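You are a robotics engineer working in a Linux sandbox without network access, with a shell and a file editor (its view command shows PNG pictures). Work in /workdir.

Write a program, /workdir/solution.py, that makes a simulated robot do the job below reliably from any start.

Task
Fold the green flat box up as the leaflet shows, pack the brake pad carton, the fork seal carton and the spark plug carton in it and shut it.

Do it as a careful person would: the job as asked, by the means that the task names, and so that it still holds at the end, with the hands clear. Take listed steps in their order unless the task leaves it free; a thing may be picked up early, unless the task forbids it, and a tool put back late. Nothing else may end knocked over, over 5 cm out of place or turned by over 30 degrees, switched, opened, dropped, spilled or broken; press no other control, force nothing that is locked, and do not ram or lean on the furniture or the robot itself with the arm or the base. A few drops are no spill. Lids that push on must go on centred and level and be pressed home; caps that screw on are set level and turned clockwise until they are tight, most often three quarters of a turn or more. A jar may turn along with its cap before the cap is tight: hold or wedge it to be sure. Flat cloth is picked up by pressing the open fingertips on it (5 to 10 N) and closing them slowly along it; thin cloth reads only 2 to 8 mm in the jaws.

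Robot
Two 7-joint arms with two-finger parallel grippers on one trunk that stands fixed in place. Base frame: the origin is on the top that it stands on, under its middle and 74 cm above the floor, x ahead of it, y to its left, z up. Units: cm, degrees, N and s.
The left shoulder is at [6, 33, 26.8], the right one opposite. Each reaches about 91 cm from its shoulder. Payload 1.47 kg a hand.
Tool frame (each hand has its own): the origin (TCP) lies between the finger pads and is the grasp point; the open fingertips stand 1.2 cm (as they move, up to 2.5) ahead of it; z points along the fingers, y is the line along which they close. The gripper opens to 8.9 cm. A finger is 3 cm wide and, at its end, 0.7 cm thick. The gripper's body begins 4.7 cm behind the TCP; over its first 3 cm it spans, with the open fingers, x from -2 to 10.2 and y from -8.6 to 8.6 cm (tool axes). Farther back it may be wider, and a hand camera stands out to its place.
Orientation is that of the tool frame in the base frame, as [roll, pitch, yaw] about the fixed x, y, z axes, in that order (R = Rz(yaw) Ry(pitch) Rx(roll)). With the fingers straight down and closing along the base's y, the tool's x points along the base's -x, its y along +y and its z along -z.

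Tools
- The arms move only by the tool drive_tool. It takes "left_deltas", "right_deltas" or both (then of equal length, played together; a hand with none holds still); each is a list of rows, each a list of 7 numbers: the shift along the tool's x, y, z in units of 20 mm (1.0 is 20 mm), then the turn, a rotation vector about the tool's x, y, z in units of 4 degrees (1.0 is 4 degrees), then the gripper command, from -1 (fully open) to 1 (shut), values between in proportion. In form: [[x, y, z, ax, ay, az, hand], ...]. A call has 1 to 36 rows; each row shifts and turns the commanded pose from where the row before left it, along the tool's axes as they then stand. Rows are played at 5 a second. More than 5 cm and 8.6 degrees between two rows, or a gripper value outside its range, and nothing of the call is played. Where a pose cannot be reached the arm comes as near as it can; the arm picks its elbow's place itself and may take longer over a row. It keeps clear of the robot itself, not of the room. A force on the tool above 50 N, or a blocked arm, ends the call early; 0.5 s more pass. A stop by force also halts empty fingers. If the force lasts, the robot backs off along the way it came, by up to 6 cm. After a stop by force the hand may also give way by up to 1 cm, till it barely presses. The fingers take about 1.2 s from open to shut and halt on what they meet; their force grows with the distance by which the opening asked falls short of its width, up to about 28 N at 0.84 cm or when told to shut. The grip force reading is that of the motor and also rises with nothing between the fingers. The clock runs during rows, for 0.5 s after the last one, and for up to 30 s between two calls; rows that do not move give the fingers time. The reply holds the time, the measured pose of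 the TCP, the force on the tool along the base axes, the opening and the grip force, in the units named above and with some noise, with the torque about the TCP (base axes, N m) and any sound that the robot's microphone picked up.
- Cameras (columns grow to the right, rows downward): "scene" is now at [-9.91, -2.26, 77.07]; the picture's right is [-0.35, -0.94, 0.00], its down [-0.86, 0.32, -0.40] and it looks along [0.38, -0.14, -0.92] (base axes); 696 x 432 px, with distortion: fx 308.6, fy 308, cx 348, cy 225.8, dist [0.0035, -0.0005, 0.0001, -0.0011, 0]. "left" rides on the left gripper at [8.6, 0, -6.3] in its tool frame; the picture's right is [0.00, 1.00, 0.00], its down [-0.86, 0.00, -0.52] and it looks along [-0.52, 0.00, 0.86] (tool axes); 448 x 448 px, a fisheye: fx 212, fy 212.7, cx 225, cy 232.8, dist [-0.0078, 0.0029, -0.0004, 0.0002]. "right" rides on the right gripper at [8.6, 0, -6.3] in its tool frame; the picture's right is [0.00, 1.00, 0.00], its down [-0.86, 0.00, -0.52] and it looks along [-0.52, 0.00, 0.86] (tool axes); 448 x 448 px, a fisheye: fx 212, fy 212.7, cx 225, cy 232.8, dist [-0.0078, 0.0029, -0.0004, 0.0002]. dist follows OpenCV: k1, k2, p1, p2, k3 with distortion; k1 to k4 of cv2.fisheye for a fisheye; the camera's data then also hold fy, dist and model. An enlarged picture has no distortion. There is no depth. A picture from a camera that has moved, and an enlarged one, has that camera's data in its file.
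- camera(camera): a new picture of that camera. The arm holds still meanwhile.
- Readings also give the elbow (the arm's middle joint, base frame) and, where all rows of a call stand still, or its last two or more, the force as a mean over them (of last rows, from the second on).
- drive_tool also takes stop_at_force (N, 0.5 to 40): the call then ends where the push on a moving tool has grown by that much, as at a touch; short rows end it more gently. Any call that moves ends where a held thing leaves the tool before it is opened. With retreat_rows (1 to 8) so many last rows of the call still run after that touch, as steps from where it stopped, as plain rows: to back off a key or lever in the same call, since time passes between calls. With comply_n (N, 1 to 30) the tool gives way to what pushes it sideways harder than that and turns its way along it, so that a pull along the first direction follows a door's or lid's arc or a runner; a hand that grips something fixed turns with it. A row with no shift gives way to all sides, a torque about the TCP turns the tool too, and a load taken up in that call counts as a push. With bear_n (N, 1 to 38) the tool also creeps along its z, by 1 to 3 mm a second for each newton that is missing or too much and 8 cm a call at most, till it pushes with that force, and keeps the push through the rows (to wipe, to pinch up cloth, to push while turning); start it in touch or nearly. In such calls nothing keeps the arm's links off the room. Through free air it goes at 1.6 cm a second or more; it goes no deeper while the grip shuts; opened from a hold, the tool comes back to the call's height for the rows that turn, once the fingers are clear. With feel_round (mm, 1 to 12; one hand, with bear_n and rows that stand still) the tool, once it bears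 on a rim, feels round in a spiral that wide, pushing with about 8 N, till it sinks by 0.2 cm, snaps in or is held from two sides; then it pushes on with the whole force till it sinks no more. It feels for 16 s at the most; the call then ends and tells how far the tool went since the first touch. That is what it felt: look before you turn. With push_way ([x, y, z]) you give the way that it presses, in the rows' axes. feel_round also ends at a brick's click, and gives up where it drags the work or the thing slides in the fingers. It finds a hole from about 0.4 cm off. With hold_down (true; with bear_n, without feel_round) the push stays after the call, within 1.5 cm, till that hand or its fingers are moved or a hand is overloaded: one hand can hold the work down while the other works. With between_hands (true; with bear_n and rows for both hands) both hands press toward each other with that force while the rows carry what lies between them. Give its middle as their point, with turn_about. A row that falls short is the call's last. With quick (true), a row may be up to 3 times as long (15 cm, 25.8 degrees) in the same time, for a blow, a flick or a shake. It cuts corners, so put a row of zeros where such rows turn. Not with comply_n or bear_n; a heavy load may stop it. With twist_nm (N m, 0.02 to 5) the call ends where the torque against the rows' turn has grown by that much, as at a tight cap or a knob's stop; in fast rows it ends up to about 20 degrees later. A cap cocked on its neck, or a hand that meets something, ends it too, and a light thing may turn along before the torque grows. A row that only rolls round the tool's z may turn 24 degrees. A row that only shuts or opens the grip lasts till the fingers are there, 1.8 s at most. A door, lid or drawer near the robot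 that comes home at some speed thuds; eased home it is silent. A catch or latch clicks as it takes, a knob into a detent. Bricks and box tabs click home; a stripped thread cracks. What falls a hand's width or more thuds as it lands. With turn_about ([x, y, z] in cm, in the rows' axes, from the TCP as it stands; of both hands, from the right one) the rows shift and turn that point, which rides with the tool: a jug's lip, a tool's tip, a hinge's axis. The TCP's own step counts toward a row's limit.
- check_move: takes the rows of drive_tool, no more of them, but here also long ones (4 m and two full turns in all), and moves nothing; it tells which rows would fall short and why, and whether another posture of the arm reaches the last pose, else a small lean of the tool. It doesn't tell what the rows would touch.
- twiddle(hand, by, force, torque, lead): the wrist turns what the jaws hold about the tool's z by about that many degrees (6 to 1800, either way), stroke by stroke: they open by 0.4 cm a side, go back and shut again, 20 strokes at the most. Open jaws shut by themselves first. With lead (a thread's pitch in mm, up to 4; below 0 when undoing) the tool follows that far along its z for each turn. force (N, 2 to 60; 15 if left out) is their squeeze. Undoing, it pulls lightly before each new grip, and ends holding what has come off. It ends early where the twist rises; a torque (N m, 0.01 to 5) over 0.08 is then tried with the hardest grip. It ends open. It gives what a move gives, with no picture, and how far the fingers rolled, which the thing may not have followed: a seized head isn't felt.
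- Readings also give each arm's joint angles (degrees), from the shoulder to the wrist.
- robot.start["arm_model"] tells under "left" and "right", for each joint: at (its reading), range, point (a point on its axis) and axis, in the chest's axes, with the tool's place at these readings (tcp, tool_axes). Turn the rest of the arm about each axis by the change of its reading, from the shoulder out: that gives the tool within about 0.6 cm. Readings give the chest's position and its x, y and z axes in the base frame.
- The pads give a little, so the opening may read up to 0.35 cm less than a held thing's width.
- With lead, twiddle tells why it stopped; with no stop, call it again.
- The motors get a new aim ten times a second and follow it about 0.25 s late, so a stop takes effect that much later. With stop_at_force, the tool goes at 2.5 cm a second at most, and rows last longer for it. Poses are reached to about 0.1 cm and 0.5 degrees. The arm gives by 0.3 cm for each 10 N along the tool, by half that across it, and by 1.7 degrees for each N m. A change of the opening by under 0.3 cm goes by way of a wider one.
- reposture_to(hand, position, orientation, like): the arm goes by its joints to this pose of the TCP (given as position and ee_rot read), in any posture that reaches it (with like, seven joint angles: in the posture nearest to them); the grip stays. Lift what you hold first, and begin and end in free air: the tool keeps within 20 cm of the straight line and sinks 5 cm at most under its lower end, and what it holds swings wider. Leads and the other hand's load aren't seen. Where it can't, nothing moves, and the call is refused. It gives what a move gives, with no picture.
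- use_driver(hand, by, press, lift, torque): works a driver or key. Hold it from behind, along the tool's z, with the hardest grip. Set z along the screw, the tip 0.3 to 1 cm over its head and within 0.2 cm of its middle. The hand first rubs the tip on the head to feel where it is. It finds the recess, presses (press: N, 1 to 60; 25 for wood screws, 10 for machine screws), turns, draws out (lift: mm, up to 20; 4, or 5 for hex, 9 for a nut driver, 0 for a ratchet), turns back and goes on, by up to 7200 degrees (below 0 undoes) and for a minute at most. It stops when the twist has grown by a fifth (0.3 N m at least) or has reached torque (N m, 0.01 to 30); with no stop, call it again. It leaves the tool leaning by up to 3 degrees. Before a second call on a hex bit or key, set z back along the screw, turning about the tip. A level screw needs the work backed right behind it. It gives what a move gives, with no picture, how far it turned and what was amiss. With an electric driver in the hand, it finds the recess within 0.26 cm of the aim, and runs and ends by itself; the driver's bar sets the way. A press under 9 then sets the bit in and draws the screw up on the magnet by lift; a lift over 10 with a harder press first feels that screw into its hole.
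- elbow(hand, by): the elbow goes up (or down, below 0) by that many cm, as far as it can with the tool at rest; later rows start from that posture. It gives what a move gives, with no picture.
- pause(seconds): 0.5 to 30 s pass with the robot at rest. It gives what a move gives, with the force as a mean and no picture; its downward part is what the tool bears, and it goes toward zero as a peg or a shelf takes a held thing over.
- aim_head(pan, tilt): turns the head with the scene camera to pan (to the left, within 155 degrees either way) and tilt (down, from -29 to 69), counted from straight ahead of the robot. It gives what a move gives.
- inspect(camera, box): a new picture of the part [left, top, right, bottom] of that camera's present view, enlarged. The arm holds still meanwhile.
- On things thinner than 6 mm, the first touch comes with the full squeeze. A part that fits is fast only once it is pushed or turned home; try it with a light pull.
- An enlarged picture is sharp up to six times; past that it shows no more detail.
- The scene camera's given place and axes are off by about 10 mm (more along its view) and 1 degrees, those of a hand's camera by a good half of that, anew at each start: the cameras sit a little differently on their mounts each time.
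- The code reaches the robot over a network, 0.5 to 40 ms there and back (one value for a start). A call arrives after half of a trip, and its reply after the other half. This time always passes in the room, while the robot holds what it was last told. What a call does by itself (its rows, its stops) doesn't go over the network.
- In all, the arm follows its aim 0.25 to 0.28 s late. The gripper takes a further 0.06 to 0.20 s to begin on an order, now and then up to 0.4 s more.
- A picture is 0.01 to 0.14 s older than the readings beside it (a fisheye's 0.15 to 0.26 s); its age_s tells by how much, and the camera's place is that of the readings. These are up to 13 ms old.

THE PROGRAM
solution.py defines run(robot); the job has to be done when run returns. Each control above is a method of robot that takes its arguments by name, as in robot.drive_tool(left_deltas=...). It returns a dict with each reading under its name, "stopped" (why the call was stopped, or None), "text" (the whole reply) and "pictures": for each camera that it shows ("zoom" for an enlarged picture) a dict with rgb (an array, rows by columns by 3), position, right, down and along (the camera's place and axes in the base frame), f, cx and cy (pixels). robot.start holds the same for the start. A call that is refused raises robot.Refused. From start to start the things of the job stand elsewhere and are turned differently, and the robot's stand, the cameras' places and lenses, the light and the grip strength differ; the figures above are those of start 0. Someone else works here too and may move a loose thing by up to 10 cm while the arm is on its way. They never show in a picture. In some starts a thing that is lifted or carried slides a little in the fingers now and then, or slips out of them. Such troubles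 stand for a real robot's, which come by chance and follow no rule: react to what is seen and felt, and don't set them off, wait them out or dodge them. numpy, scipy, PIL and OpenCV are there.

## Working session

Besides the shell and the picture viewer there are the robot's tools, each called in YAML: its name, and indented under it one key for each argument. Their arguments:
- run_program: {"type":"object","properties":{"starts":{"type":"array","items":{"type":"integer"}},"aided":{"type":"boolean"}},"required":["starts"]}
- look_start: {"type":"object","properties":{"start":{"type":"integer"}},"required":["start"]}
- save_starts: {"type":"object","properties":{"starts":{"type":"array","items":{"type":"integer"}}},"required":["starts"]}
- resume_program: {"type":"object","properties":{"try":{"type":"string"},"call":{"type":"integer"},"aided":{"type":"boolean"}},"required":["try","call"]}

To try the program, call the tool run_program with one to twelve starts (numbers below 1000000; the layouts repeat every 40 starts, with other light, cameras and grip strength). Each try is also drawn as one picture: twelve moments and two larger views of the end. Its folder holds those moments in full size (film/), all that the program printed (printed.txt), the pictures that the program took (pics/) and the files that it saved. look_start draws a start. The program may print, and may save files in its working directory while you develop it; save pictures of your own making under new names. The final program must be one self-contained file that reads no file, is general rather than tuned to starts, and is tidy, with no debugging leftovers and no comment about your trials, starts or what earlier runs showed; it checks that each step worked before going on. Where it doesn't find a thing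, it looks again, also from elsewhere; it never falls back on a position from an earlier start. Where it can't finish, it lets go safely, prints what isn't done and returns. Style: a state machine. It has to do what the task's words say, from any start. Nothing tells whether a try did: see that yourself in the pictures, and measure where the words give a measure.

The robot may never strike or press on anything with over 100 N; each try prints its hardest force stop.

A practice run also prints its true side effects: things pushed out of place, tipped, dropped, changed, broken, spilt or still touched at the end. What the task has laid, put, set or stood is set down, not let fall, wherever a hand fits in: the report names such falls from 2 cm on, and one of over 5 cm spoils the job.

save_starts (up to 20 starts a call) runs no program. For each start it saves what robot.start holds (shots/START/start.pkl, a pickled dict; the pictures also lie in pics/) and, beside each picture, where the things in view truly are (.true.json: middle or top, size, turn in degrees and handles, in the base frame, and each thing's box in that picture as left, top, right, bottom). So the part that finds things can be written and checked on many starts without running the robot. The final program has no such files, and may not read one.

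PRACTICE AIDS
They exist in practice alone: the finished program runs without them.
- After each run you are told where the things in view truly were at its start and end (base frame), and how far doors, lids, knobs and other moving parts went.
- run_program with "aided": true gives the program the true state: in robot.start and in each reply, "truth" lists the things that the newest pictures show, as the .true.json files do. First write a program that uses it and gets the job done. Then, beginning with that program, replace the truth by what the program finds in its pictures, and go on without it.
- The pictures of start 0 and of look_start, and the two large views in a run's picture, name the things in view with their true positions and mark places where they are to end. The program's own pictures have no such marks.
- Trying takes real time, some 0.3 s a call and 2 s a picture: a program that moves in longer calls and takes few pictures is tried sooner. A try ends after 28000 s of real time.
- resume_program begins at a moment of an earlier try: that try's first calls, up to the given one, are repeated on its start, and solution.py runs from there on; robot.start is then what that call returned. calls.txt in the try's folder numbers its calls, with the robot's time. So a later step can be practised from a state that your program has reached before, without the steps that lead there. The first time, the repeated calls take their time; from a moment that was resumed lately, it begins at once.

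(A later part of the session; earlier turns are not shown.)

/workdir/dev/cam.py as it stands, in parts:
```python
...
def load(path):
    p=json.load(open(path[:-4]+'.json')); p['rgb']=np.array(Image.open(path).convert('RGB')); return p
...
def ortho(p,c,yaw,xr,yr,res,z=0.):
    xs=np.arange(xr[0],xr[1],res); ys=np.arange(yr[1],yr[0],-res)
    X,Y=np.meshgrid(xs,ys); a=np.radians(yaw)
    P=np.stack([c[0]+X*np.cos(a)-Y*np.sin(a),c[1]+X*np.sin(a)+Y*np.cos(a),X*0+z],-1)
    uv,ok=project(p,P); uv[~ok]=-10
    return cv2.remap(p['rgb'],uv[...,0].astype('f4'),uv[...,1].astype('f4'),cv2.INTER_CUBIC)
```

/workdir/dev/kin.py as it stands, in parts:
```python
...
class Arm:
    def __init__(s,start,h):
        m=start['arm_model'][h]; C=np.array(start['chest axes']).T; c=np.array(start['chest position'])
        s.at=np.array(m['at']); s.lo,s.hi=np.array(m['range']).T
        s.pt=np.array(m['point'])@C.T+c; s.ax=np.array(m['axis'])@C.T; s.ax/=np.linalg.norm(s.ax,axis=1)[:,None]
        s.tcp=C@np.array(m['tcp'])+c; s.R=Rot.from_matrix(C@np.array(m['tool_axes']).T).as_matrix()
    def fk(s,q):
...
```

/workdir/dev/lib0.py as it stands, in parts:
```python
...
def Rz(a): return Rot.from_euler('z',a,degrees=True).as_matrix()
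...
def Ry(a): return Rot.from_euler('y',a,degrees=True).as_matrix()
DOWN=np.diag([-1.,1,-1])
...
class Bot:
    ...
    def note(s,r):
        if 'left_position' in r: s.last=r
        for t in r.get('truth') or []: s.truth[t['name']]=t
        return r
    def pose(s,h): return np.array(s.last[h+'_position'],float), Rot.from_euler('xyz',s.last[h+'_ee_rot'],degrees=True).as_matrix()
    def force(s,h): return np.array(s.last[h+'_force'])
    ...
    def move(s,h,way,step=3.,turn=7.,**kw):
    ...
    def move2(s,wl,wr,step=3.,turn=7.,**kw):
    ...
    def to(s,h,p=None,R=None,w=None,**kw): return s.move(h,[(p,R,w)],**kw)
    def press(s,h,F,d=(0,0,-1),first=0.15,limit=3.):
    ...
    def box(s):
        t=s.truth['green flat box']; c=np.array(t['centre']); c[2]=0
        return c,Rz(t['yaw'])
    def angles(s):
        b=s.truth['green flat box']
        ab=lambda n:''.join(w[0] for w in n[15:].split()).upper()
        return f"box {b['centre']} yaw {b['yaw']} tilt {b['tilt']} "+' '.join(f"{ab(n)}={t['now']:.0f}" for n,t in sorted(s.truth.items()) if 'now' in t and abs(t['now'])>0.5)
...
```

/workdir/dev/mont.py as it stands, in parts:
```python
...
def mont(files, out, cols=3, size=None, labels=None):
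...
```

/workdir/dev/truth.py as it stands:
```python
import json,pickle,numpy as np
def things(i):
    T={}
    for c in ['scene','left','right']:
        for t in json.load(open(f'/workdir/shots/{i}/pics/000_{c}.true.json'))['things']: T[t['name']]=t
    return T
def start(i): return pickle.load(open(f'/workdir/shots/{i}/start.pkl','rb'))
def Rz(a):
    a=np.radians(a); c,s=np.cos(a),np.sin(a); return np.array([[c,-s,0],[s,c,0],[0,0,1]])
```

```bash
cd /workdir; cat > dev/e5.py <<'EOF'
def run(robot):
    b=Bot(robot); c,B=b.box(); h='right'
    W=lambda x,y,z: c+B@np.array([x,y,z])
    def err(tag):
        b.note(robot.pause(seconds=0.5))
        c,B=b.box(); p,R=b.pose(h)
        print(tag,f"F{(B.T@b.force(h)).round(1)} {(B.T@(p+R@[0,0,2.43]-c))[[0,2]]}",b.force('left')[2],b.angles()[22:], b.last.get('sound') or '')
    def P(s,lean,x,z,y=0):
        R=B@Ry(s*lean)@Rz(-90)@DOWN
        return W(s*x,y,z)-R@[0,0,2.43]+0.55*(B@Ry(s*lean)@[s,0,0]),R,0
    b.move2([(b.cmd['left'][0]+[0,0,6],None,None),P(-1,20,2,8)],[(b.cmd['right'][0]+[0,0,6],None,None),P(1,25,16,6)])
    b.to('left',*P(-1,20,1,1.5)); b.to('left',*P(-1,20,1,0),step=0.3,stop_at_force=4); b.press('left',20); c,B=b.box()
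    def A(a,r=3.5):
        a=np.radians(a); return P(1,25,9.65+r*np.cos(a)+0.15*np.sin(a),0.15+r*np.sin(a)-0.15*np.cos(a))
    b.move(h,[P(1,25,15.5,1),P(1,25,15.5,0.45),P(1,25,14.2,0.45)],step=0.5); err('under')
    b.move(h,[P(1,25,13.9,1.2),P(1,25,13.0,2)],step=0.5); err('up')
    if b.truth['green flat box right side']['now']<20: return
    for a in (60,90,105,120,135,150,165,178):
        b.move(h,[A(x) for x in range(50,a,12)]+[A(a)],step=1); err(f'a {a}')
        f=np.linalg.norm(b.force(h))
        b.move(h,[A(x) for x in range(a,40,-15)]+[P(1,25,15,2)],step=1); err('     back')
        if f>15: break
    b.note(robot.pause(seconds=20)); err('   20s')
    b.move(h,[A(x) for x in range(50,a,12)]+[A(a)],step=1); err(f'a {a}');b.note(robot.pause(seconds=10)); err('   10s')
    b.move(h,[A(x) for x in range(a,40,-15)]+[P(1,25,15,2)],step=1); err('     back')
    b.note(robot.pause(seconds=20)); err('   20s')
EOF
cat dev/lib0.py dev/e5.py > solution.py
```

```text
(no output)
```

resume_program:
  try: "029_start11"
  call: 25
  aided: true

```text
start 11: the program ran to its end; ended at 160 s after 49 calls; force stops 0; side effects: order box is still touched; picture: runs/030_start11/film.png
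truly, at the start (base frame, cm): green flat box middle [32.0, -32.4, 0.2], turned -69.0 degrees; brake pad carton middle [21.6, -6.3, 1.1], turned -16.0 degrees; green flat box inside top [32.1, -32.4, 0.3], turned -69.0 degrees; fork seal carton middle [9.3, -11.4, 1.0], turned -138.0 degrees; spark plug carton middle [20.8, 11.3, 1.2], turned 39.0 degrees; box leaflet middle [56.0, 2.9, 13.3], turned -45.0 degrees; green flat box left lid wing middle [47.5, -14.6, 0.2], turned to 0.0 degrees (shut 90.0, open 0.0); green flat box right side middle [36.3, -43.7, 0.2], turned to 0.0 degrees (shut 90.0, open 0.0); green flat box right back ear middle [46.1, -39.9, 0.2], turned to 0.0 degrees (shut 90.0, open 0.0); green flat box left back ear middle [37.4, -17.4, 0.2], turned to 0.0 degrees (shut 90.0, open 0.0); green flat box back wall middle [41.8, -28.6, 0.2], turned to -0.0 degrees (shut 90.0, open 0.0); green flat box right front ear middle [26.3, -47.6, 0.2], turned to -0.0 degrees (shut 90.0, open 0.0); green flat box right lid wing middle [55.5, -35.2, 0.2], turned to 0.0 degrees (shut 90.0, open 0.0); green flat box front wall middle [22.1, -36.3, 0.2], turned to -0.0 degrees (shut 90.0, open 0.0); green flat box lid middle [51.2, -25.0, 0.2], turned to 0.0 degrees (shut 90.0, open 0.0); green flat box lid flap middle [60.2, -21.6, 0.2], turned to 0.0 degrees (shut 90.0, open 0.0)
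truly, at the end (base frame, cm): green flat box middle [32.5, -33.4, 0.2], turned -69.0 degrees; brake pad carton middle [21.6, -6.3, 1.1], turned -16.0 degrees; green flat box inside top [32.6, -33.3, 0.3], turned -69.0 degrees; fork seal carton middle [9.3, -11.4, 1.0], turned -138.0 degrees; spark plug carton middle [20.8, 11.3, 1.2], turned 39.0 degrees; green flat box right side middle [35.8, -42.2, 2.6], turned to 94.6 degrees (shut 90.0, open 0.0); green flat box left side middle [28.2, -22.1, 0.2], turned to 0.4 degrees (shut 90.0, open 0.0); green flat box front wall middle [22.6, -37.1, 0.2], turned to 0.0 degrees (shut 90.0, open 0.0); green flat box back wall middle [42.4, -29.6, 0.2], turned to 0.1 degrees (shut 90.0, open 0.0); green flat box right back ear middle [45.7, -40.3, 2.7], turned to -39.8 degrees (shut 90.0, open 0.0); green flat box right front ear middle [27.1, -47.5, 2.7], turned to -39.8 degrees (shut 90.0, open 0.0); green flat box wall top middle [20.0, -38.1, 0.2], turned to -0.0 degrees (shut 90.0, open 0.0); green flat box left back ear middle [38.0, -18.4, 0.2], turned to 0.1 degrees (shut 90.0, open 0.0); green flat box left front ear middle [18.2, -25.9, 0.2], turned to 0.0 degrees (shut 90.0, open 0.0); green flat box inner wall middle [17.5, -39.0, 0.2], turned to -0.0 degrees (shut 90.0, open 0.0); green flat box lid middle [51.8, -26.0, 0.2], turned to -0.1 degrees (shut 90.0, open 0.0)
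truly, parts that move: green flat box left lid wing turns from 90 (shut) to 0 (open) degrees: 0 at the start, 0 to 0.2 on the way, 0.2 at the end; green flat box right side turns from 90 (shut) to 0 (open) degrees: 0 at the start, 0 to 158.4 on the way, 94.6 at the end; green flat box right back ear turns from 90 (shut) to 0 (open) degrees: 0 at the start, -70.8 to 0 on the way, -39.8 at the end; green flat box left back ear turns from 90 (shut) to 0 (open) degrees: 0 at the start, 0 to 0.1 on the way, 0.1 at the end; green flat box back wall turns from 90 (shut) to 0 (open) degrees: -0 at the start, -1.3 to 0.1 on the way, 0.1 at the end; green flat box right front ear turns from 90 (shut) to 0 (open) degrees: -0 at the start, -70.9 to -0 on the way, -39.8 at the end; green flat box right lid wing turns from 90 (shut) to 0 (open) degrees: 0 at the start, 0 to 0.4 on the way, 0.4 at the end; green flat box front wall turns from 90 (shut) to 0 (open) degrees: -0 at the start, -0 to 0.2 on the way, 0 at the end
under F[2.1 0.2 1.9] [14.85  0.2 ] 17.6  yaw -69.0 tilt 0 RS=9 
up F[ 9.5 -2.  -0.2] [14.12  1.76] 17.4  yaw -69.0 tilt 0 RS=30 
a 60 F[11.5 -4.9  7.7] [12.8   3.18] 18.0  yaw -69.0 tilt 0 RS=54 
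     back F[ 0.4  1.5 -0.7] [15.56  1.63] 17.7  yaw -69.0 tilt 0 RS=26 
a 90 F[ 7.2 -2.1 11.3] [10.95  3.83] 18.7  yaw -69.0 tilt 0 RS=80 
     back F[ 0.7 -0.5  0. ] [15.55  1.62] 16.9  yaw -69.0 tilt 0 RS=34 
a 105 F[ 2.8 -2.9 13.1] [9.93 3.81] 17.2  yaw -69.0 tilt 0 RS=95 
     back F[-0.4  1.   0.7] [15.63  1.51] 17.2  yaw -69.0 tilt 0 RS=37 
a 120 F[ 3.4 -0.1  3. ] [8.91 3.03] 16.8  yaw -69.0 tilt 0 RS=113 
     back F[ 0.4  0.2 -0.2] [15.59  1.56] 16.9  yaw -69.0 tilt 0 RS=59 
a 135 F[ 3.1 -0.5  2.2] [8.02 2.43] 17.3  yaw -69.0 tilt 0 RS=132 
     back F[ 0.4 -0.4 -0.5] [15.53  1.56] 17.3  yaw -69.0 tilt 0 RS=70 
a 150 F[ 4.3 -1.1  8.8] [7.64 2.06] 17.6  yaw -69.0 tilt 0 RBE=-12 RFE=-12 RS=140 
     back F[ 1.  -0.9  0. ] [15.54  1.58] 16.1  yaw -69.0 tilt 0 RBE=-1 RFE=-1 RS=77 
a 165 F[ 6.6 -3.6 21. ] [7.51 1.61] 16.5  yaw -69.0 tilt 0 RBE=-32 RFE=-32 RS=148 
     back F[ 0.   0.6 -0.9] [15.53  1.51] 15.6  yaw -69.0 tilt 0 RBE=-15 RFE=-15 RS=83 
   20s F[0.7 0.2 0.4] [15.44  1.51] 16.3  yaw -69.0 tilt 0 RBE=-15 RFE=-15 RS=83 
a 165 F[ 5.2 -5.3 16.5] [7.36 1.44] 16.1  yaw -69.0 tilt 0 RBE=-54 RFE=-54 RS=154 
   10s F[ 4.1 -3.5 13.2] [7.26 1.23] 16.1  yaw -69.0 tilt 0 RBE=-71 RFE=-71 RS=158 
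     back F[ 0.6 -0.1  0.4] [15.58  1.43] 15.9  yaw -69.0 tilt 0 RBE=-40 RFE=-40 RS=95 
   20s F[ 0.5  0.2 -1.4] [15.49  1.43] 16.3  yaw -69.0 tilt 0 RBE=-40 RFE=-40 RS=95
```

```bash
cd /workdir; python - <<'EOF'
s=open('dev/e5.py').read()
z=s.index("    for a in (60,90,105")
s=s[:z]+'''    go=lambda a: b.move(h,[A(x) for x in range(50,a,12)]+[A(a)],step=1)
    back=lambda a: b.move(h,[A(x) for x in range(a,40,-15)]+[P(1,25,15,2)],step=1)
    for hold in (0,0,0,0,10,30,30,0):
        go(128); err('a')
        if hold: b.note(robot.pause(seconds=hold)); err(f'  held {hold}')
        back(128); err('     back')
    for i in range(3): b.note(robot.pause(seconds=20)); err('   20s')
'''
open('dev/e5.py','w').write(s)
EOF
cat dev/lib0.py dev/e5.py > solution.py
```

```text
(no output)
```

resume_program:
  try: "029_start11"
  call: 25
  aided: true

```text
start 11: the program ran to its end; ended at 247 s after 55 calls; force stops 0; side effects: order box is still touched; picture: runs/031_start11/film.png
truly, at the start (base frame, cm): green flat box middle [32.0, -32.4, 0.2], turned -69.0 degrees; brake pad carton middle [21.6, -6.3, 1.1], turned -16.0 degrees; green flat box inside top [32.1, -32.4, 0.3], turned -69.0 degrees; fork seal carton middle [9.3, -11.4, 1.0], turned -138.0 degrees; spark plug carton middle [20.8, 11.3, 1.2], turned 39.0 degrees; box leaflet middle [56.0, 2.9, 13.3], turned -45.0 degrees; green flat box left lid wing middle [47.5, -14.6, 0.2], turned to 0.0 degrees (shut 90.0, open 0.0); green flat box right side middle [36.3, -43.7, 0.2], turned to 0.0 degrees (shut 90.0, open 0.0); green flat box right back ear middle [46.1, -39.9, 0.2], turned to 0.0 degrees (shut 90.0, open 0.0); green flat box left back ear middle [37.4, -17.4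, 0.2], turned to 0.0 degrees (shut 90.0, open 0.0); green flat box back wall middle [41.8, -28.6, 0.2], turned to -0.0 degrees (shut 90.0, open 0.0); green flat box right front ear middle [26.3, -47.6, 0.2], turned to -0.0 degrees (shut 90.0, open 0.0); green flat box right lid wing middle [55.5, -35.2, 0.2], turned to 0.0 degrees (shut 90.0, open 0.0); green flat box front wall middle [22.1, -36.3, 0.2], turned to -0.0 degrees (shut 90.0, open 0.0); green flat box lid middle [51.2, -25.0, 0.2], turned to 0.0 degrees (shut 90.0, open 0.0); green flat box lid flap middle [60.2, -21.6, 0.2], turned to 0.0 degrees (shut 90.0, open 0.0)
truly, at the end (base frame, cm): green flat box middle [32.5, -33.4, 0.2], turned -69.0 degrees; brake pad carton middle [21.6, -6.3, 1.1], turned -16.0 degrees; green flat box inside top [32.6, -33.4, 0.3], turned -69.0 degrees; fork seal carton middle [9.3, -11.4, 1.0], turned -138.0 degrees; spark plug carton middle [20.8, 11.3, 1.2], turned 39.0 degrees; green flat box right side middle [36.1, -43.1, 2.5], turned to 73.8 degrees (shut 90.0, open 0.0); green flat box left side middle [28.2, -22.1, 0.2], turned to 0.4 degrees (shut 90.0, open 0.0); green flat box front wall middle [22.6, -37.2, 0.2], turned to 0.0 degrees (shut 90.0, open 0.0); green flat box back wall middle [42.4, -29.7, 0.2], turned to 0.1 degrees (shut 90.0, open 0.0); green flat box right back ear middle [46.0, -39.4, 2.5], turned to -0.0 degrees (shut 90.0, open 0.0); green flat box right front ear middle [26.1, -46.9, 2.5], turned to -0.0 degrees (shut 90.0, open 0.0); green flat box wall top middle [20.0, -38.1, 0.2], turned to -0.0 degrees (shut 90.0, open 0.0); green flat box left back ear middle [38.1, -18.4, 0.2], turned to 0.0 degrees (shut 90.0, open 0.0);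 green flat box left front ear middle [18.2, -26.0, 0.2], turned to 0.0 degrees (shut 90.0, open 0.0); green flat box inner wall middle [17.5, -39.1, 0.2], turned to -0.0 degrees (shut 90.0, open 0.0); green flat box lid middle [51.8, -26.1, 0.2], turned to -0.0 degrees (shut 90.0, open 0.0)
truly, parts that move: green flat box left lid wing turns from 90 (shut) to 0 (open) degrees: 0 at the start, 0 to 0.2 on the way, 0.2 at the end; green flat box right side turns from 90 (shut) to 0 (open) degrees: 0 at the start, 0 to 124.8 on the way, 73.8 at the end; green flat box right back ear turns from 90 (shut) to 0 (open) degrees: 0 at the start, 0 to 0 on the way, -0 at the end; green flat box left back ear turns from 90 (shut) to 0 (open) degrees: 0 at the start, 0 to 0.1 on the way, 0 at the end; green flat box back wall turns from 90 (shut) to 0 (open) degrees: -0 at the start, -0.2 to 0.1 on the way, 0.1 at the end; green flat box right front ear turns from 90 (shut) to 0 (open) degrees: -0 at the start, -0 to -0 on the way, -0 at the end; green flat box right lid wing turns from 90 (shut) to 0 (open) degrees: 0 at the start, 0 to 0.4 on the way, 0.4 at the end; green flat box front wall turns from 90 (shut) to 0 (open) degrees: -0 at the start, -0 to 0.1 on the way, 0 at the end
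under F[ 2.1 -0.1  1.9] [14.86  0.19] 17.9  yaw -69.0 tilt 0 RS=10 
up F[ 9.8 -1.1  0. ] [14.16  1.8 ] 17.6  yaw -69.0 tilt 0 RS=31 
a F[2.7 1.1 2.2] [8.3  2.75] 18.2  yaw -69.0 tilt 0 RS=125 
     back F[ 0.4  1.5 -0.7] [15.52  1.65] 17.8  yaw -69.0 tilt 0 RS=66 
a F[ 4.1 -1.5  0.7] [8.32 2.74] 18.8  yaw -69.0 tilt 0 RS=124 
     back F[-0.4 -0.2 -0.6] [15.48  1.56] 18.1  yaw -69.0 tilt 0 RS=69 
a F[ 4.3 -0.8  1.2] [8.36 2.75] 17.1  yaw -69.0 tilt 0 RS=123 
     back F[ 0.1  0.1 -0.7] [15.59  1.63] 16.9  yaw -69.0 tilt 0 RS=71 
a F[ 4.2 -1.6  1.1] [8.33 2.7 ] 16.6  yaw -69.0 tilt 0 RS=124 
     back F[ 0.  -0.2 -0.4] [15.6   1.62] 18.4  yaw -69.0 tilt 0 RS=72 
a F[ 3.7 -0.4  1.4] [8.28 2.7 ] 17.4  yaw -69.0 tilt 0 RS=125 
  held 10 F[4.3 0.1 1.8] [8.27 2.7 ] 16.4  yaw -69.0 tilt 0 RS=125 
     back F[-0.4 -0.7  0.1] [15.6   1.66] 16.5  yaw -69.0 tilt 0 RS=74 
a F[2.6 0.2 1.6] [8.32 2.73] 16.5  yaw -69.0 tilt 0 RS=124 
  held 30 F[ 2.2 -0.2  2.4] [8.32 2.73] 16.9  yaw -69.0 tilt 0 RS=124 
     back F[-0.2  0.5  0.7] [15.59  1.67] 16.4  yaw -69.0 tilt 0 RS=74 
a F[3.9 0.1 1.3] [8.36 2.65] 15.6  yaw -69.0 tilt 0 RS=124 
  held 30 F[ 3.7 -0.6  1.2] [8.33 2.65] 16.7  yaw -69.0 tilt 0 RS=124 
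     back F[ 0.1 -0.3 -0.2] [15.7   1.62] 17.5  yaw -69.0 tilt 0 RS=74 
a F[ 3.7 -1.7  1. ] [8.44 2.66] 16.0  yaw -69.0 tilt 0 RS=123 
     back F[ 0.1 -0.1 -0.5] [15.67  1.6 ] 16.7  yaw -69.0 tilt 0 RS=74 
   20s F[0.  0.4 0.1] [15.68  1.6 ] 16.1  yaw -69.0 tilt 0 RS=74 
   20s F[-0.2  1.1 -0.7] [15.68  1.6 ] 16.5  yaw -69.0 tilt 0 RS=74 
   20s F[-0.1 -1.1 -0.2] [15.68  1.6 ] 15.6  yaw -69.0 tilt 0 RS=74
```

```bash
cd /workdir; cat > dev/e6.py <<'EOF'
def run(robot):
    b=Bot(robot); c,B=b.box(); h='right'
    W=lambda x,y,z: c+B@np.array([x,y,z])
    b.to('left',[42,45,25],Rz(90)@DOWN)
    for name,R,ds in(('back',B@Rz(180)@DOWN,(0.12,0.3,0.5,0.7,0.9,1.2,1.6,2,2.5,3,3.5,4,5,6)),('x',B@Rz(90)@DOWN,(0.12,0.3,0.7,1.5,3,4.5,6))):
        T=lambda y,z: W(-22,y,z)-R@[0,0,2.43]
        b.to(h,T(-21,6),R,0); b.to(h,T(-19,1)); print(name,B.T@R[:,0],b.last['right_joint angles']); y=-18.5
        for d in ds:
            b.to(h,T(y,-d)); b.to(h,T(-14,-d),step=0.25,stop_at_force=3); b.note(robot.pause(seconds=0.5))
            p,Q=b.pose(h); t=B.T@(p+Q@[0,0,2.43]-c); print(d,t[1:],B.T@b.force(h)); y=t[1]-(0.8 if d<1 else 1.3)
            if d in(0.5,3):
                b.press(h,8,B[:,1]); b.to(h,b.cmd[h][0]+[0,0,-0.8],step=0.2); p,Q=b.pose(h); print('   slide',B.T@(p+Q@[0,0,2.43]-c),B.T@b.force(h))
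            b.to(h,T(y,-d))
        b.to(h,T(-22,6))
EOF
```

```text
(no output)
```

```bash
cd /workdir; cat dev/lib0.py dev/e6.py > solution.py
```

```text
(no output)
```

run_program:
  starts: [31]
  aided: true

```text
start 31: the program ran to its end; ended at 118 s after 103 calls; force stops 0; side effects: none; picture: runs/032_start31/film.png
truly, at the start (base frame, cm): green flat box middle [30.4, 18.9, 0.2], turned 92.0 degrees; brake pad carton middle [18.0, -13.8, 1.1], turned 179.0 degrees; green flat box inside top [30.2, 18.9, 0.3], turned 92.0 degrees; fork seal carton middle [0.4, -9.8, 1.0], turned -66.0 degrees; spark plug carton middle [31.1, -3.7, 1.2], turned 71.0 degrees; green flat box front wall middle [41.0, 19.3, 0.2], turned to -0.0 degrees (shut 90.0, open 0.0); green flat box right front ear middle [40.6, 31.4, 0.2], turned to -0.0 degrees (shut 90.0, open 0.0); green flat box wall top middle [43.7, 19.4, 0.2], turned to -0.0 degrees (shut 90.0, open 0.0); green flat box left front ear middle [41.6, 7.3, 0.2], turned to -0.0 degrees (shut 90.0, open 0.0); green flat box inner wall middle [46.4, 19.5, 0.2], turned to -0.0 degrees (shut 90.0, open 0.0); green flat box right side middle [29.9, 30.9, 0.2], turned to 0.0 degrees (shut 90.0, open 0.0); green flat box left side middle [30.9, 6.8, 0.2], turned to 0.0 degrees (shut 90.0, open 0.0); green flat box back wall middle [19.8, 18.4, 0.2], turned to -0.0 degrees (shut 90.0, open 0.0); green flat box right back ear middle [19.4, 30.5, 0.2], turned to 0.0 degrees (shut 90.0, open 0.0); green flat box left back ear middle [20.4, 6.4, 0.2], turned to 0.0 degrees (shut 90.0, open 0.0); green flat box lid middle [9.8, 18.0, 0.2], turned to 0.0 degrees (shut 90.0, open 0.0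)
truly, at the end (base frame, cm): green flat box middle [30.4, 18.9, 0.2], turned 92.0 degrees; brake pad carton middle [18.0, -13.8, 1.1], turned 179.0 degrees; green flat box inside top [30.2, 18.9, 0.3], turned 92.0 degrees; fork seal carton middle [0.4, -9.8, 1.0], turned -66.0 degrees; spark plug carton middle [31.1, -3.7, 1.2], turned 71.0 degrees; green flat box left front ear middle [41.6, 7.3, 0.2], turned to -0.0 degrees (shut 90.0, open 0.0); green flat box inner wall middle [46.4, 19.5, 0.2], turned to -0.0 degrees (shut 90.0, open 0.0); green flat box wall top middle [43.7, 19.4, 0.2], turned to -0.0 degrees (shut 90.0, open 0.0); green flat box left side middle [30.9, 6.8, 0.2], turned to 0.0 degrees (shut 90.0, open 0.0); green flat box front wall middle [41.0, 19.3, 0.2], turned to -0.0 degrees (shut 90.0, open 0.0); green flat box right front ear middle [40.6, 31.4, 0.2], turned to -0.0 degrees (shut 90.0, open 0.0); green flat box right side middle [29.9, 30.9, 0.2], turned to 0.0 degrees (shut 90.0, open 0.0); green flat box left back ear middle [20.4, 6.4, 0.2], turned to 0.0 degrees (shut 90.0, open 0.0); green flat box right back ear middle [19.4, 30.5, 0.2], turned to 0.0 degrees (shut 90.0, open 0.0); green flat box back wall middle [19.8, 18.4, 0.2], turned to -0.0 degrees (shut 90.0, open 0.0); green flat box right lid wing middle [9.0, 29.1, 0.2], turned to 0.0 degrees (shut 90.0, open 0.0)
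truly, parts that move: green flat box front wall turns from 90 (shut) to 0 (open) degrees: -0 at the start, -0 to -0 on the way, -0 at the end; green flat box right front ear turns from 90 (shut) to 0 (open) degrees: -0 at the start, -0 to -0 on the way, -0 at the end; green flat box wall top turns from 90 (shut) to 0 (open) degrees: -0 at the start, -0 to -0 on the way, -0 at the end; green flat box left front ear turns from 90 (shut) to 0 (open) degrees: -0 at the start, -0 to -0 on the way, -0 at the end; green flat box inner wall turns from 90 (shut) to 0 (open) degrees: -0 at the start, -0 to -0 on the way, -0 at the end; green flat box right side turns from 90 (shut) to 0 (open) degrees: 0 at the start, 0 to 0 on the way, 0 at the end; green flat box left side turns from 90 (shut) to 0 (open) degrees: 0 at the start, 0 to 0 on the way, 0 at the end; green flat box back wall turns from 90 (shut) to 0 (open) degrees: -0 at the start, -0 to -0 on the way, -0 at the end
back [ 1. -0.  0.] [35.2, 28.4, -0.5, 112.9, -0.1, 38.6, -57.3]
0.12 [-16.5   -0.12] [ 0.96 -1.03  1.1 ]
0.3 [-16.55  -0.36] [-0.33 -0.89 -1.  ]
0.5 [-16.53  -0.44] [-0.13 -0.8  -0.3 ]
   slide [-21.94 -16.54  -0.71] [-1.23 -3.76  6.8 ]
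0.7 [-16.54  -0.7 ] [ 0.3  -0.01  0.1 ]
0.9 [-17.15  -0.86] [-0.03 -0.8  -0.8 ]
1.2 [-17.17  -1.2 ] [ 0.29 -0.41 -1.2 ]
1.6 [-17.18  -1.69] [ 0.5  -0.02 -0.1 ]
2 [-17.17  -2.05] [-1.02 -0.46 -0.2 ]
2.5 [-17.21  -2.43] [-0.05 -1.5   0.6 ]
3 [-17.17  -3.11] [-0.01 -0.3   1.4 ]
   slide [-22.04 -17.18  -3.49] [ 0.01 -5.4   3.  ]
3.5 [-17.19  -3.48] [-0.31 -0.39 -1.  ]
4 [-17.18  -4.01] [-0.33 -0.79 -0.3 ]
5 [-18.15  -4.99] [-0.78  0.63 -0.6 ]
6 [-19.59  -5.74] [-0.6  -0.08  2.1 ]
x [-0. -1.  0.] [46.4, 29.1, -12.4, 112.8, 9.8, 38.9, 25.9]
0.12 [-17.35  -0.11] [ 0.8  -0.13 -0.1 ]
0.3 [-17.37  -0.32] [-0.84 -1.27 -0.6 ]
0.7 [-17.37  -0.66] [ 0.11  0.3  -0.6 ]
1.5 [-17.37  -1.47] [ 0.77 -0.83  0.  ]
3 [-17.36  -3.11] [-0.71 -0.38 -0.7 ]
   slide [-22.18 -17.36  -3.53] [ 0.31 -5.31  3.1 ]
4.5 [-17.45  -4.46] [ 0.59 -0.42  0.2 ]
6 [-17.47  -6.03] [-0.  -0.1 -1.3]
```

```bash
cd /workdir; ls runs/031_start11/film runs/025_start31/pics; python -c "
from PIL import Image
import glob
fs=sorted(glob.glob('runs/031_start11/film/*'))
a=Image.open(fs[-1]); print(a.size); a.resize((a.width*2,a.height*2),Image.LANCZOS).save('view/m.png')"
```

```text
runs/025_start31/pics:
000_left.json
000_left.png
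000_right.json
000_right.png
000_scene.json
000_scene.png
003_right.json
003_right.png
071_left.json
071_left.png

runs/031_start11/film:
00_32s.png
01_46s.png
02_52s.png
03_66s.png
04_74s.png
05_92s.png
06_100s.png
07_139s.png
08_170s.png
09_203s.png
10_224s.png
11_247s.png
(640, 400)
```

View /workdir/view/m.png

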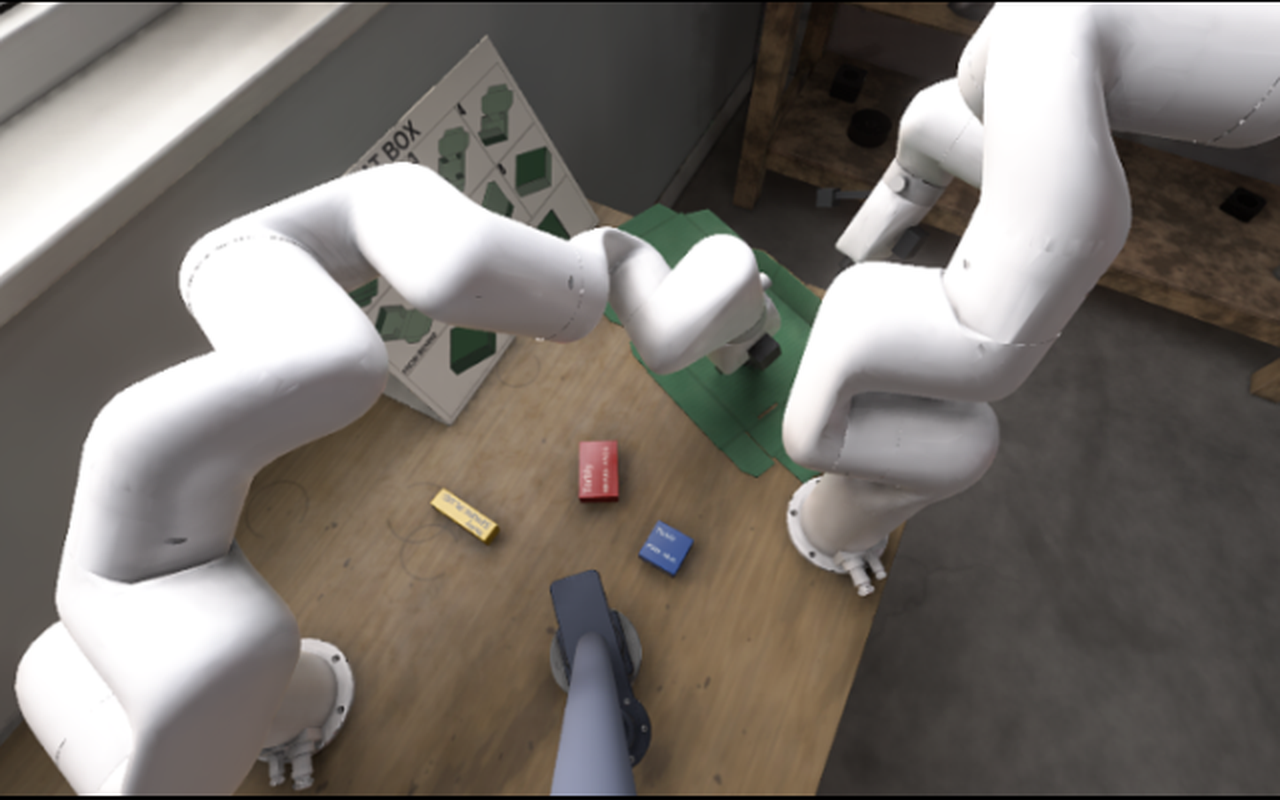

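```bash
mkdir -p /workdir/src; cd /workdir/src; cat > a_head.py <<'EOF'
"""Fold a flat mailer box, pack three cartons in it and shut it, with two arms.

Units are cm, degrees and N. The box frame has its origin under the middle of the box's floor,
Y towards the lid and X to the right of that.
"""
import heapq
from dataclasses import dataclass

import cv2
import numpy as np
from scipy import ndimage, optimize
from scipy.spatial.transform import Rotation

HANDS = ('left', 'right')
OTHER = {'left': 'right', 'right': 'left'}
UP = np.array([0., 0., 1.])


class Trouble(Exception):
    """A step did not work."""


# ---------------------------------------------------------------- geometry

def vec(*values):
    return np.array(values, float)


def norm(v):
    return np.linalg.norm(v, axis=-1)


def sin(degrees):
    return np.sin(np.radians(degrees))


def cos(degrees):
    return np.cos(np.radians(degrees))


def wrap(degrees):
    return (degrees + 180) % 360 - 180


def heading(degrees):
    """The level unit vector with that azimuth."""
    return np.stack([cos(degrees), sin(degrees), np.zeros_like(degrees, float)], -1)


def azimuth(v):
    return np.degrees(np.arctan2(v[..., 1], v[..., 0]))


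def turn(axis, degrees):
    """Rotation matrices about one unit axis."""
    x, y, z = axis
    k = np.array([[0, -z, y], [z, 0, -x], [-y, x, 0]])
    degrees = np.asarray(degrees, float)[..., None, None]
    return np.eye(3) + sin(degrees) * k + (1 - cos(degrees)) * (k @ k)


def apply(rotation, v):
    return (rotation @ np.asarray(v, float)[..., None])[..., 0]


def to_base(place, points):
    """Points of the frame that stands at place (x, y, yaw), in the base frame."""
    place = np.asarray(place, float)
    return apply(turn(UP, place[..., 2]), points) + place * [1, 1, 0]


def from_base(place, points):
    place = np.asarray(place, float)
    return apply(turn(UP, -place[..., 2]), points - place * [1, 1, 0])


def attitude(camera_side, lean=0., towards=0.):
    """Fingers down, the camera at one azimuth; then the hand's body leant towards another."""
    return turn(heading(towards + 90.), lean) @ turn(UP, camera_side) @ np.diag([1., -1., -1.])


def box_distance(points, low, high):
    """Signed distance of points from an axis-parallel box."""
    beyond = np.maximum(np.asarray(low) - points, points - np.asarray(high))
    return norm(np.maximum(beyond, 0)) + np.minimum(beyond.max(-1), 0)


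EOF
cat > b_arm.py <<'EOF'
# ---------------------------------------------------------------- arms and what stands in their way

OPEN = 8.9
TIP = 0.65      # thickness of a fingertip
HAND_BALLS = np.array([  # x, y, z in the tool frame and radius; the first two are the fingers
    [0, 0, 0.9, 1.6], [0, 0, -2.2, 2.2], [0, 3.2, -7.5, 3.2], [0, -3.2, -7.5, 3.2], [7.8, 0, -7.8, 3.2],
    [3.5, 0, -9, 3.5], [0, 0, -13, 5.2], [0, 0, -19, 5], [0, 0, -24.7, 5.5]])
ARM_RADII = np.r_[HAND_BALLS[:, 3], 7, 6, 6, 6.5, 9.5, 7, 7, 10]


def finger_length(width):
    """How far the fingertips stand ahead of the TCP."""
    return np.sqrt(30.25 - (width / 2 - 0.9) ** 2) - 2.98


class Arm:
    """Kinematics of one arm, for many postures at once."""

    def __init__(self, start, hand):
        model = start['arm_model'][hand]
        axes, chest = np.array(start['chest axes']).T, np.array(start['chest position'])
        self.zero = np.array(model['at'])
        self.low, self.high = np.array(model['range']).T
        self.points = np.array(model['point']) @ axes.T + chest
        self.axes = np.array(model['axis']) @ axes.T
        self.axes /= norm(self.axes)[:, None]
        self.tcp = axes @ model['tcp'] + chest
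        self.tool = Rotation.from_matrix(axes @ np.array(model['tool_axes']).T).as_matrix()
        self.foot = self.points[0] * [1, 1, 0]
        self.sense = np.sign(self.axes[0, 2])

    def frames(self, q):
        """The tool's position and axes, and a point and the axis of each joint."""
        q = np.asarray(q, float)
        rotation, shift, points, axes = np.broadcast_to(np.eye(3), q.shape[:-1] + (3, 3)), 0., [], []
        for i in range(7):
            points.append(rotation @ self.points[i] + shift)
            axes.append(rotation @ self.axes[i])
            rotation = rotation @ turn(self.axes[i], q[..., i] - self.zero[i])
            shift = points[-1] - rotation @ self.points[i]
        return rotation @ self.tcp + shift, rotation @ self.tool, np.stack(points, -2), np.stack(axes, -2)

    def guess(self, position, rotation, swivel=0.):
        """An elbow-up posture that roughly suits a pose."""
        reach = position - 20 * rotation[..., 2] - self.foot
        q = np.zeros(reach.shape[:-1] + (7,)) + [0, 20, swivel, 105, 0, 55, 0]
        q[..., 0] = self.sense * azimuth(reach) - swivel
        _, tool, _, axes = self.frames(q)
        q[..., 6] = np.degrees(np.arctan2((np.cross(tool[..., 0], rotation[..., 0]) * axes[..., 6, :]).sum(-1),
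                                          (tool[..., 0] * rotation[..., 0]).sum(-1)))
        return q

    def solve(self, position, rotation, q, rounds=10):
        """The posture next to q that reaches a pose, and by how much it misses."""
        for i in range(rounds + 1):
            at, tool, points, axes = self.frames(q)
            error = np.concatenate([position - at, 12.5 * np.cross(tool, rotation, axis=-2).sum(-1)], -1)
            if i == rounds or norm(error).max() < 0.01:
                return q, norm(error)
            error *= np.minimum(1, 15 / (norm(error) + 1e-9))[..., None]
            slope = np.concatenate([np.cross(axes, at[..., None, :] - points), 25 * axes], -1)
            push = np.linalg.solve(slope.swapaxes(-1, -2) @ slope + 3 * np.eye(6), error[..., None])
            q = q + np.degrees(slope @ push)[..., 0]

    def follow(self, poses, swivel=0., q=None):
        """Postures along a run of poses (first axis), and the least slack that they leave."""
        q = self.guess(*poses[0][:2], swivel) if q is None else q
        postures, slack = [], np.inf
        for position, rotation, *_ in poses:
            q, miss = self.solve(position, rotation, q, 6 if postures else 10)
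            limits = np.minimum(q - self.low, self.high - q).min(-1)
            slack = np.minimum(slack, np.where(miss < 0.3, np.minimum(limits - 4, q[..., 3] - 42) / 3, -10 - miss))
            postures.append(q)
        return np.array(postures), slack

    def balls(self, q):
        """Middles of the balls (ARM_RADII) that enclose the hand and the arm."""
        at, tool, points, _ = self.frames(q)
        shoulder, upper, elbow, wrist = (points[..., i, :] for i in (1, 2, 3, 5))
        links = [wrist + share * (elbow - wrist) for share in (0, 0.25, 0.5, 0.75, 1)]
        links += [upper + share * (shoulder - upper) for share in (0.33, 0.67, 1)]
        hand = at[..., None, :] + HAND_BALLS[:, :3] @ tool.swapaxes(-1, -2)
        return np.concatenate([hand, np.stack(links, -2)], -2)


def gap_between(balls, others):
    return (norm(balls[..., :, None, :] - others[..., None, :, :]) - ARM_RADII[:, None] - ARM_RADII).min((-1, -2))


@dataclass
class Room:
    """The table and the leaflet, in a frame whose Y runs towards the wall."""
    yaw: float
    low: np.ndarray         # the table's corners
    high: np.ndarray
    leaflet: np.ndarray     # its place in the base frame
    feet: list              # where the arms stand

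    def inside(self, points):
        """How far within the table's edge the points lie."""
        return -box_distance(from_base([0, 0, self.yaw], points)[..., :2], self.low, self.high)

    def distance(self, points):
        """Distance from the wall, the leaflet, the mast and the arms' feet."""
        z = points[..., 2]
        wall = self.high[1] - from_base([0, 0, self.yaw], points)[..., 1]
        x, y, _ = np.abs(np.moveaxis(from_base(self.leaflet, points), -1, 0))
        slope = np.maximum((y - 9.5) * 0.941 + z * 0.337, z - 26.5)
        leaflet = box_distance(np.stack([x, slope], -1), [-99, -99], [21, 0])
        mast = np.minimum(norm(points[..., :2]) - 4.5,
                          box_distance(np.stack([norm(points[..., :2] - [1, 0]), z], -1), [-99, -99], [6.5, 20]))
        feet = [box_distance(np.stack([norm((points - foot)[..., :2]), z], -1), [-99, -99], [6.5, 20])
                for foot in self.feet]
        return np.min([wall, leaflet, mast] + feet, 0)

    def clearance(self, balls, level=0.):
        """The room that an arm leaves; all but the fingers keep above the level."""
        free = (self.distance(balls[..., :-2, :]) - ARM_RADII[:-2]).min(-1)
        own = norm(balls[..., :10, :] - balls[..., -1:, :]) - ARM_RADII[:10] - ARM_RADII[-1]
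        above = balls[..., 2:, 2] - ARM_RADII[2:] - level + 3
        return np.min([free, own.min(-1) + 2, above.min(-1)], 0)


EOF
cat > /workdir/dev/stands.py <<'EOF'
import sys; sys.path.insert(0,'/workdir/dev')
from truth import *; from cam import *; from mont import mont
ims=[]
for i in map(int,sys.argv[1:]):
    p=load(f'/workdir/shots/{i}/pics/000_scene.png')
    o=np.ascontiguousarray(ortho(p,[0,0],-90,(-100,100),(-60,120),0.5))
    for v in range(-100,101,20):
        cv2.line(o,(int((v+100)*2),0),(int((v+100)*2),359),(255,255,0) if v==0 else (90,90,160),1); cv2.line(o,(0,int((120-v)*2)),(399,int((120-v)*2)),(255,255,0) if v==0 else (90,90,160),1)
    ims.append(Image.fromarray(o))
mont(ims,'/workdir/view/m.png',4,labels=sys.argv[1:])
EOF
cd /workdir; python dev/stands.py 0 1 2 5 7 9 12 15 16 19 24 27
```

```text
(no output)
```

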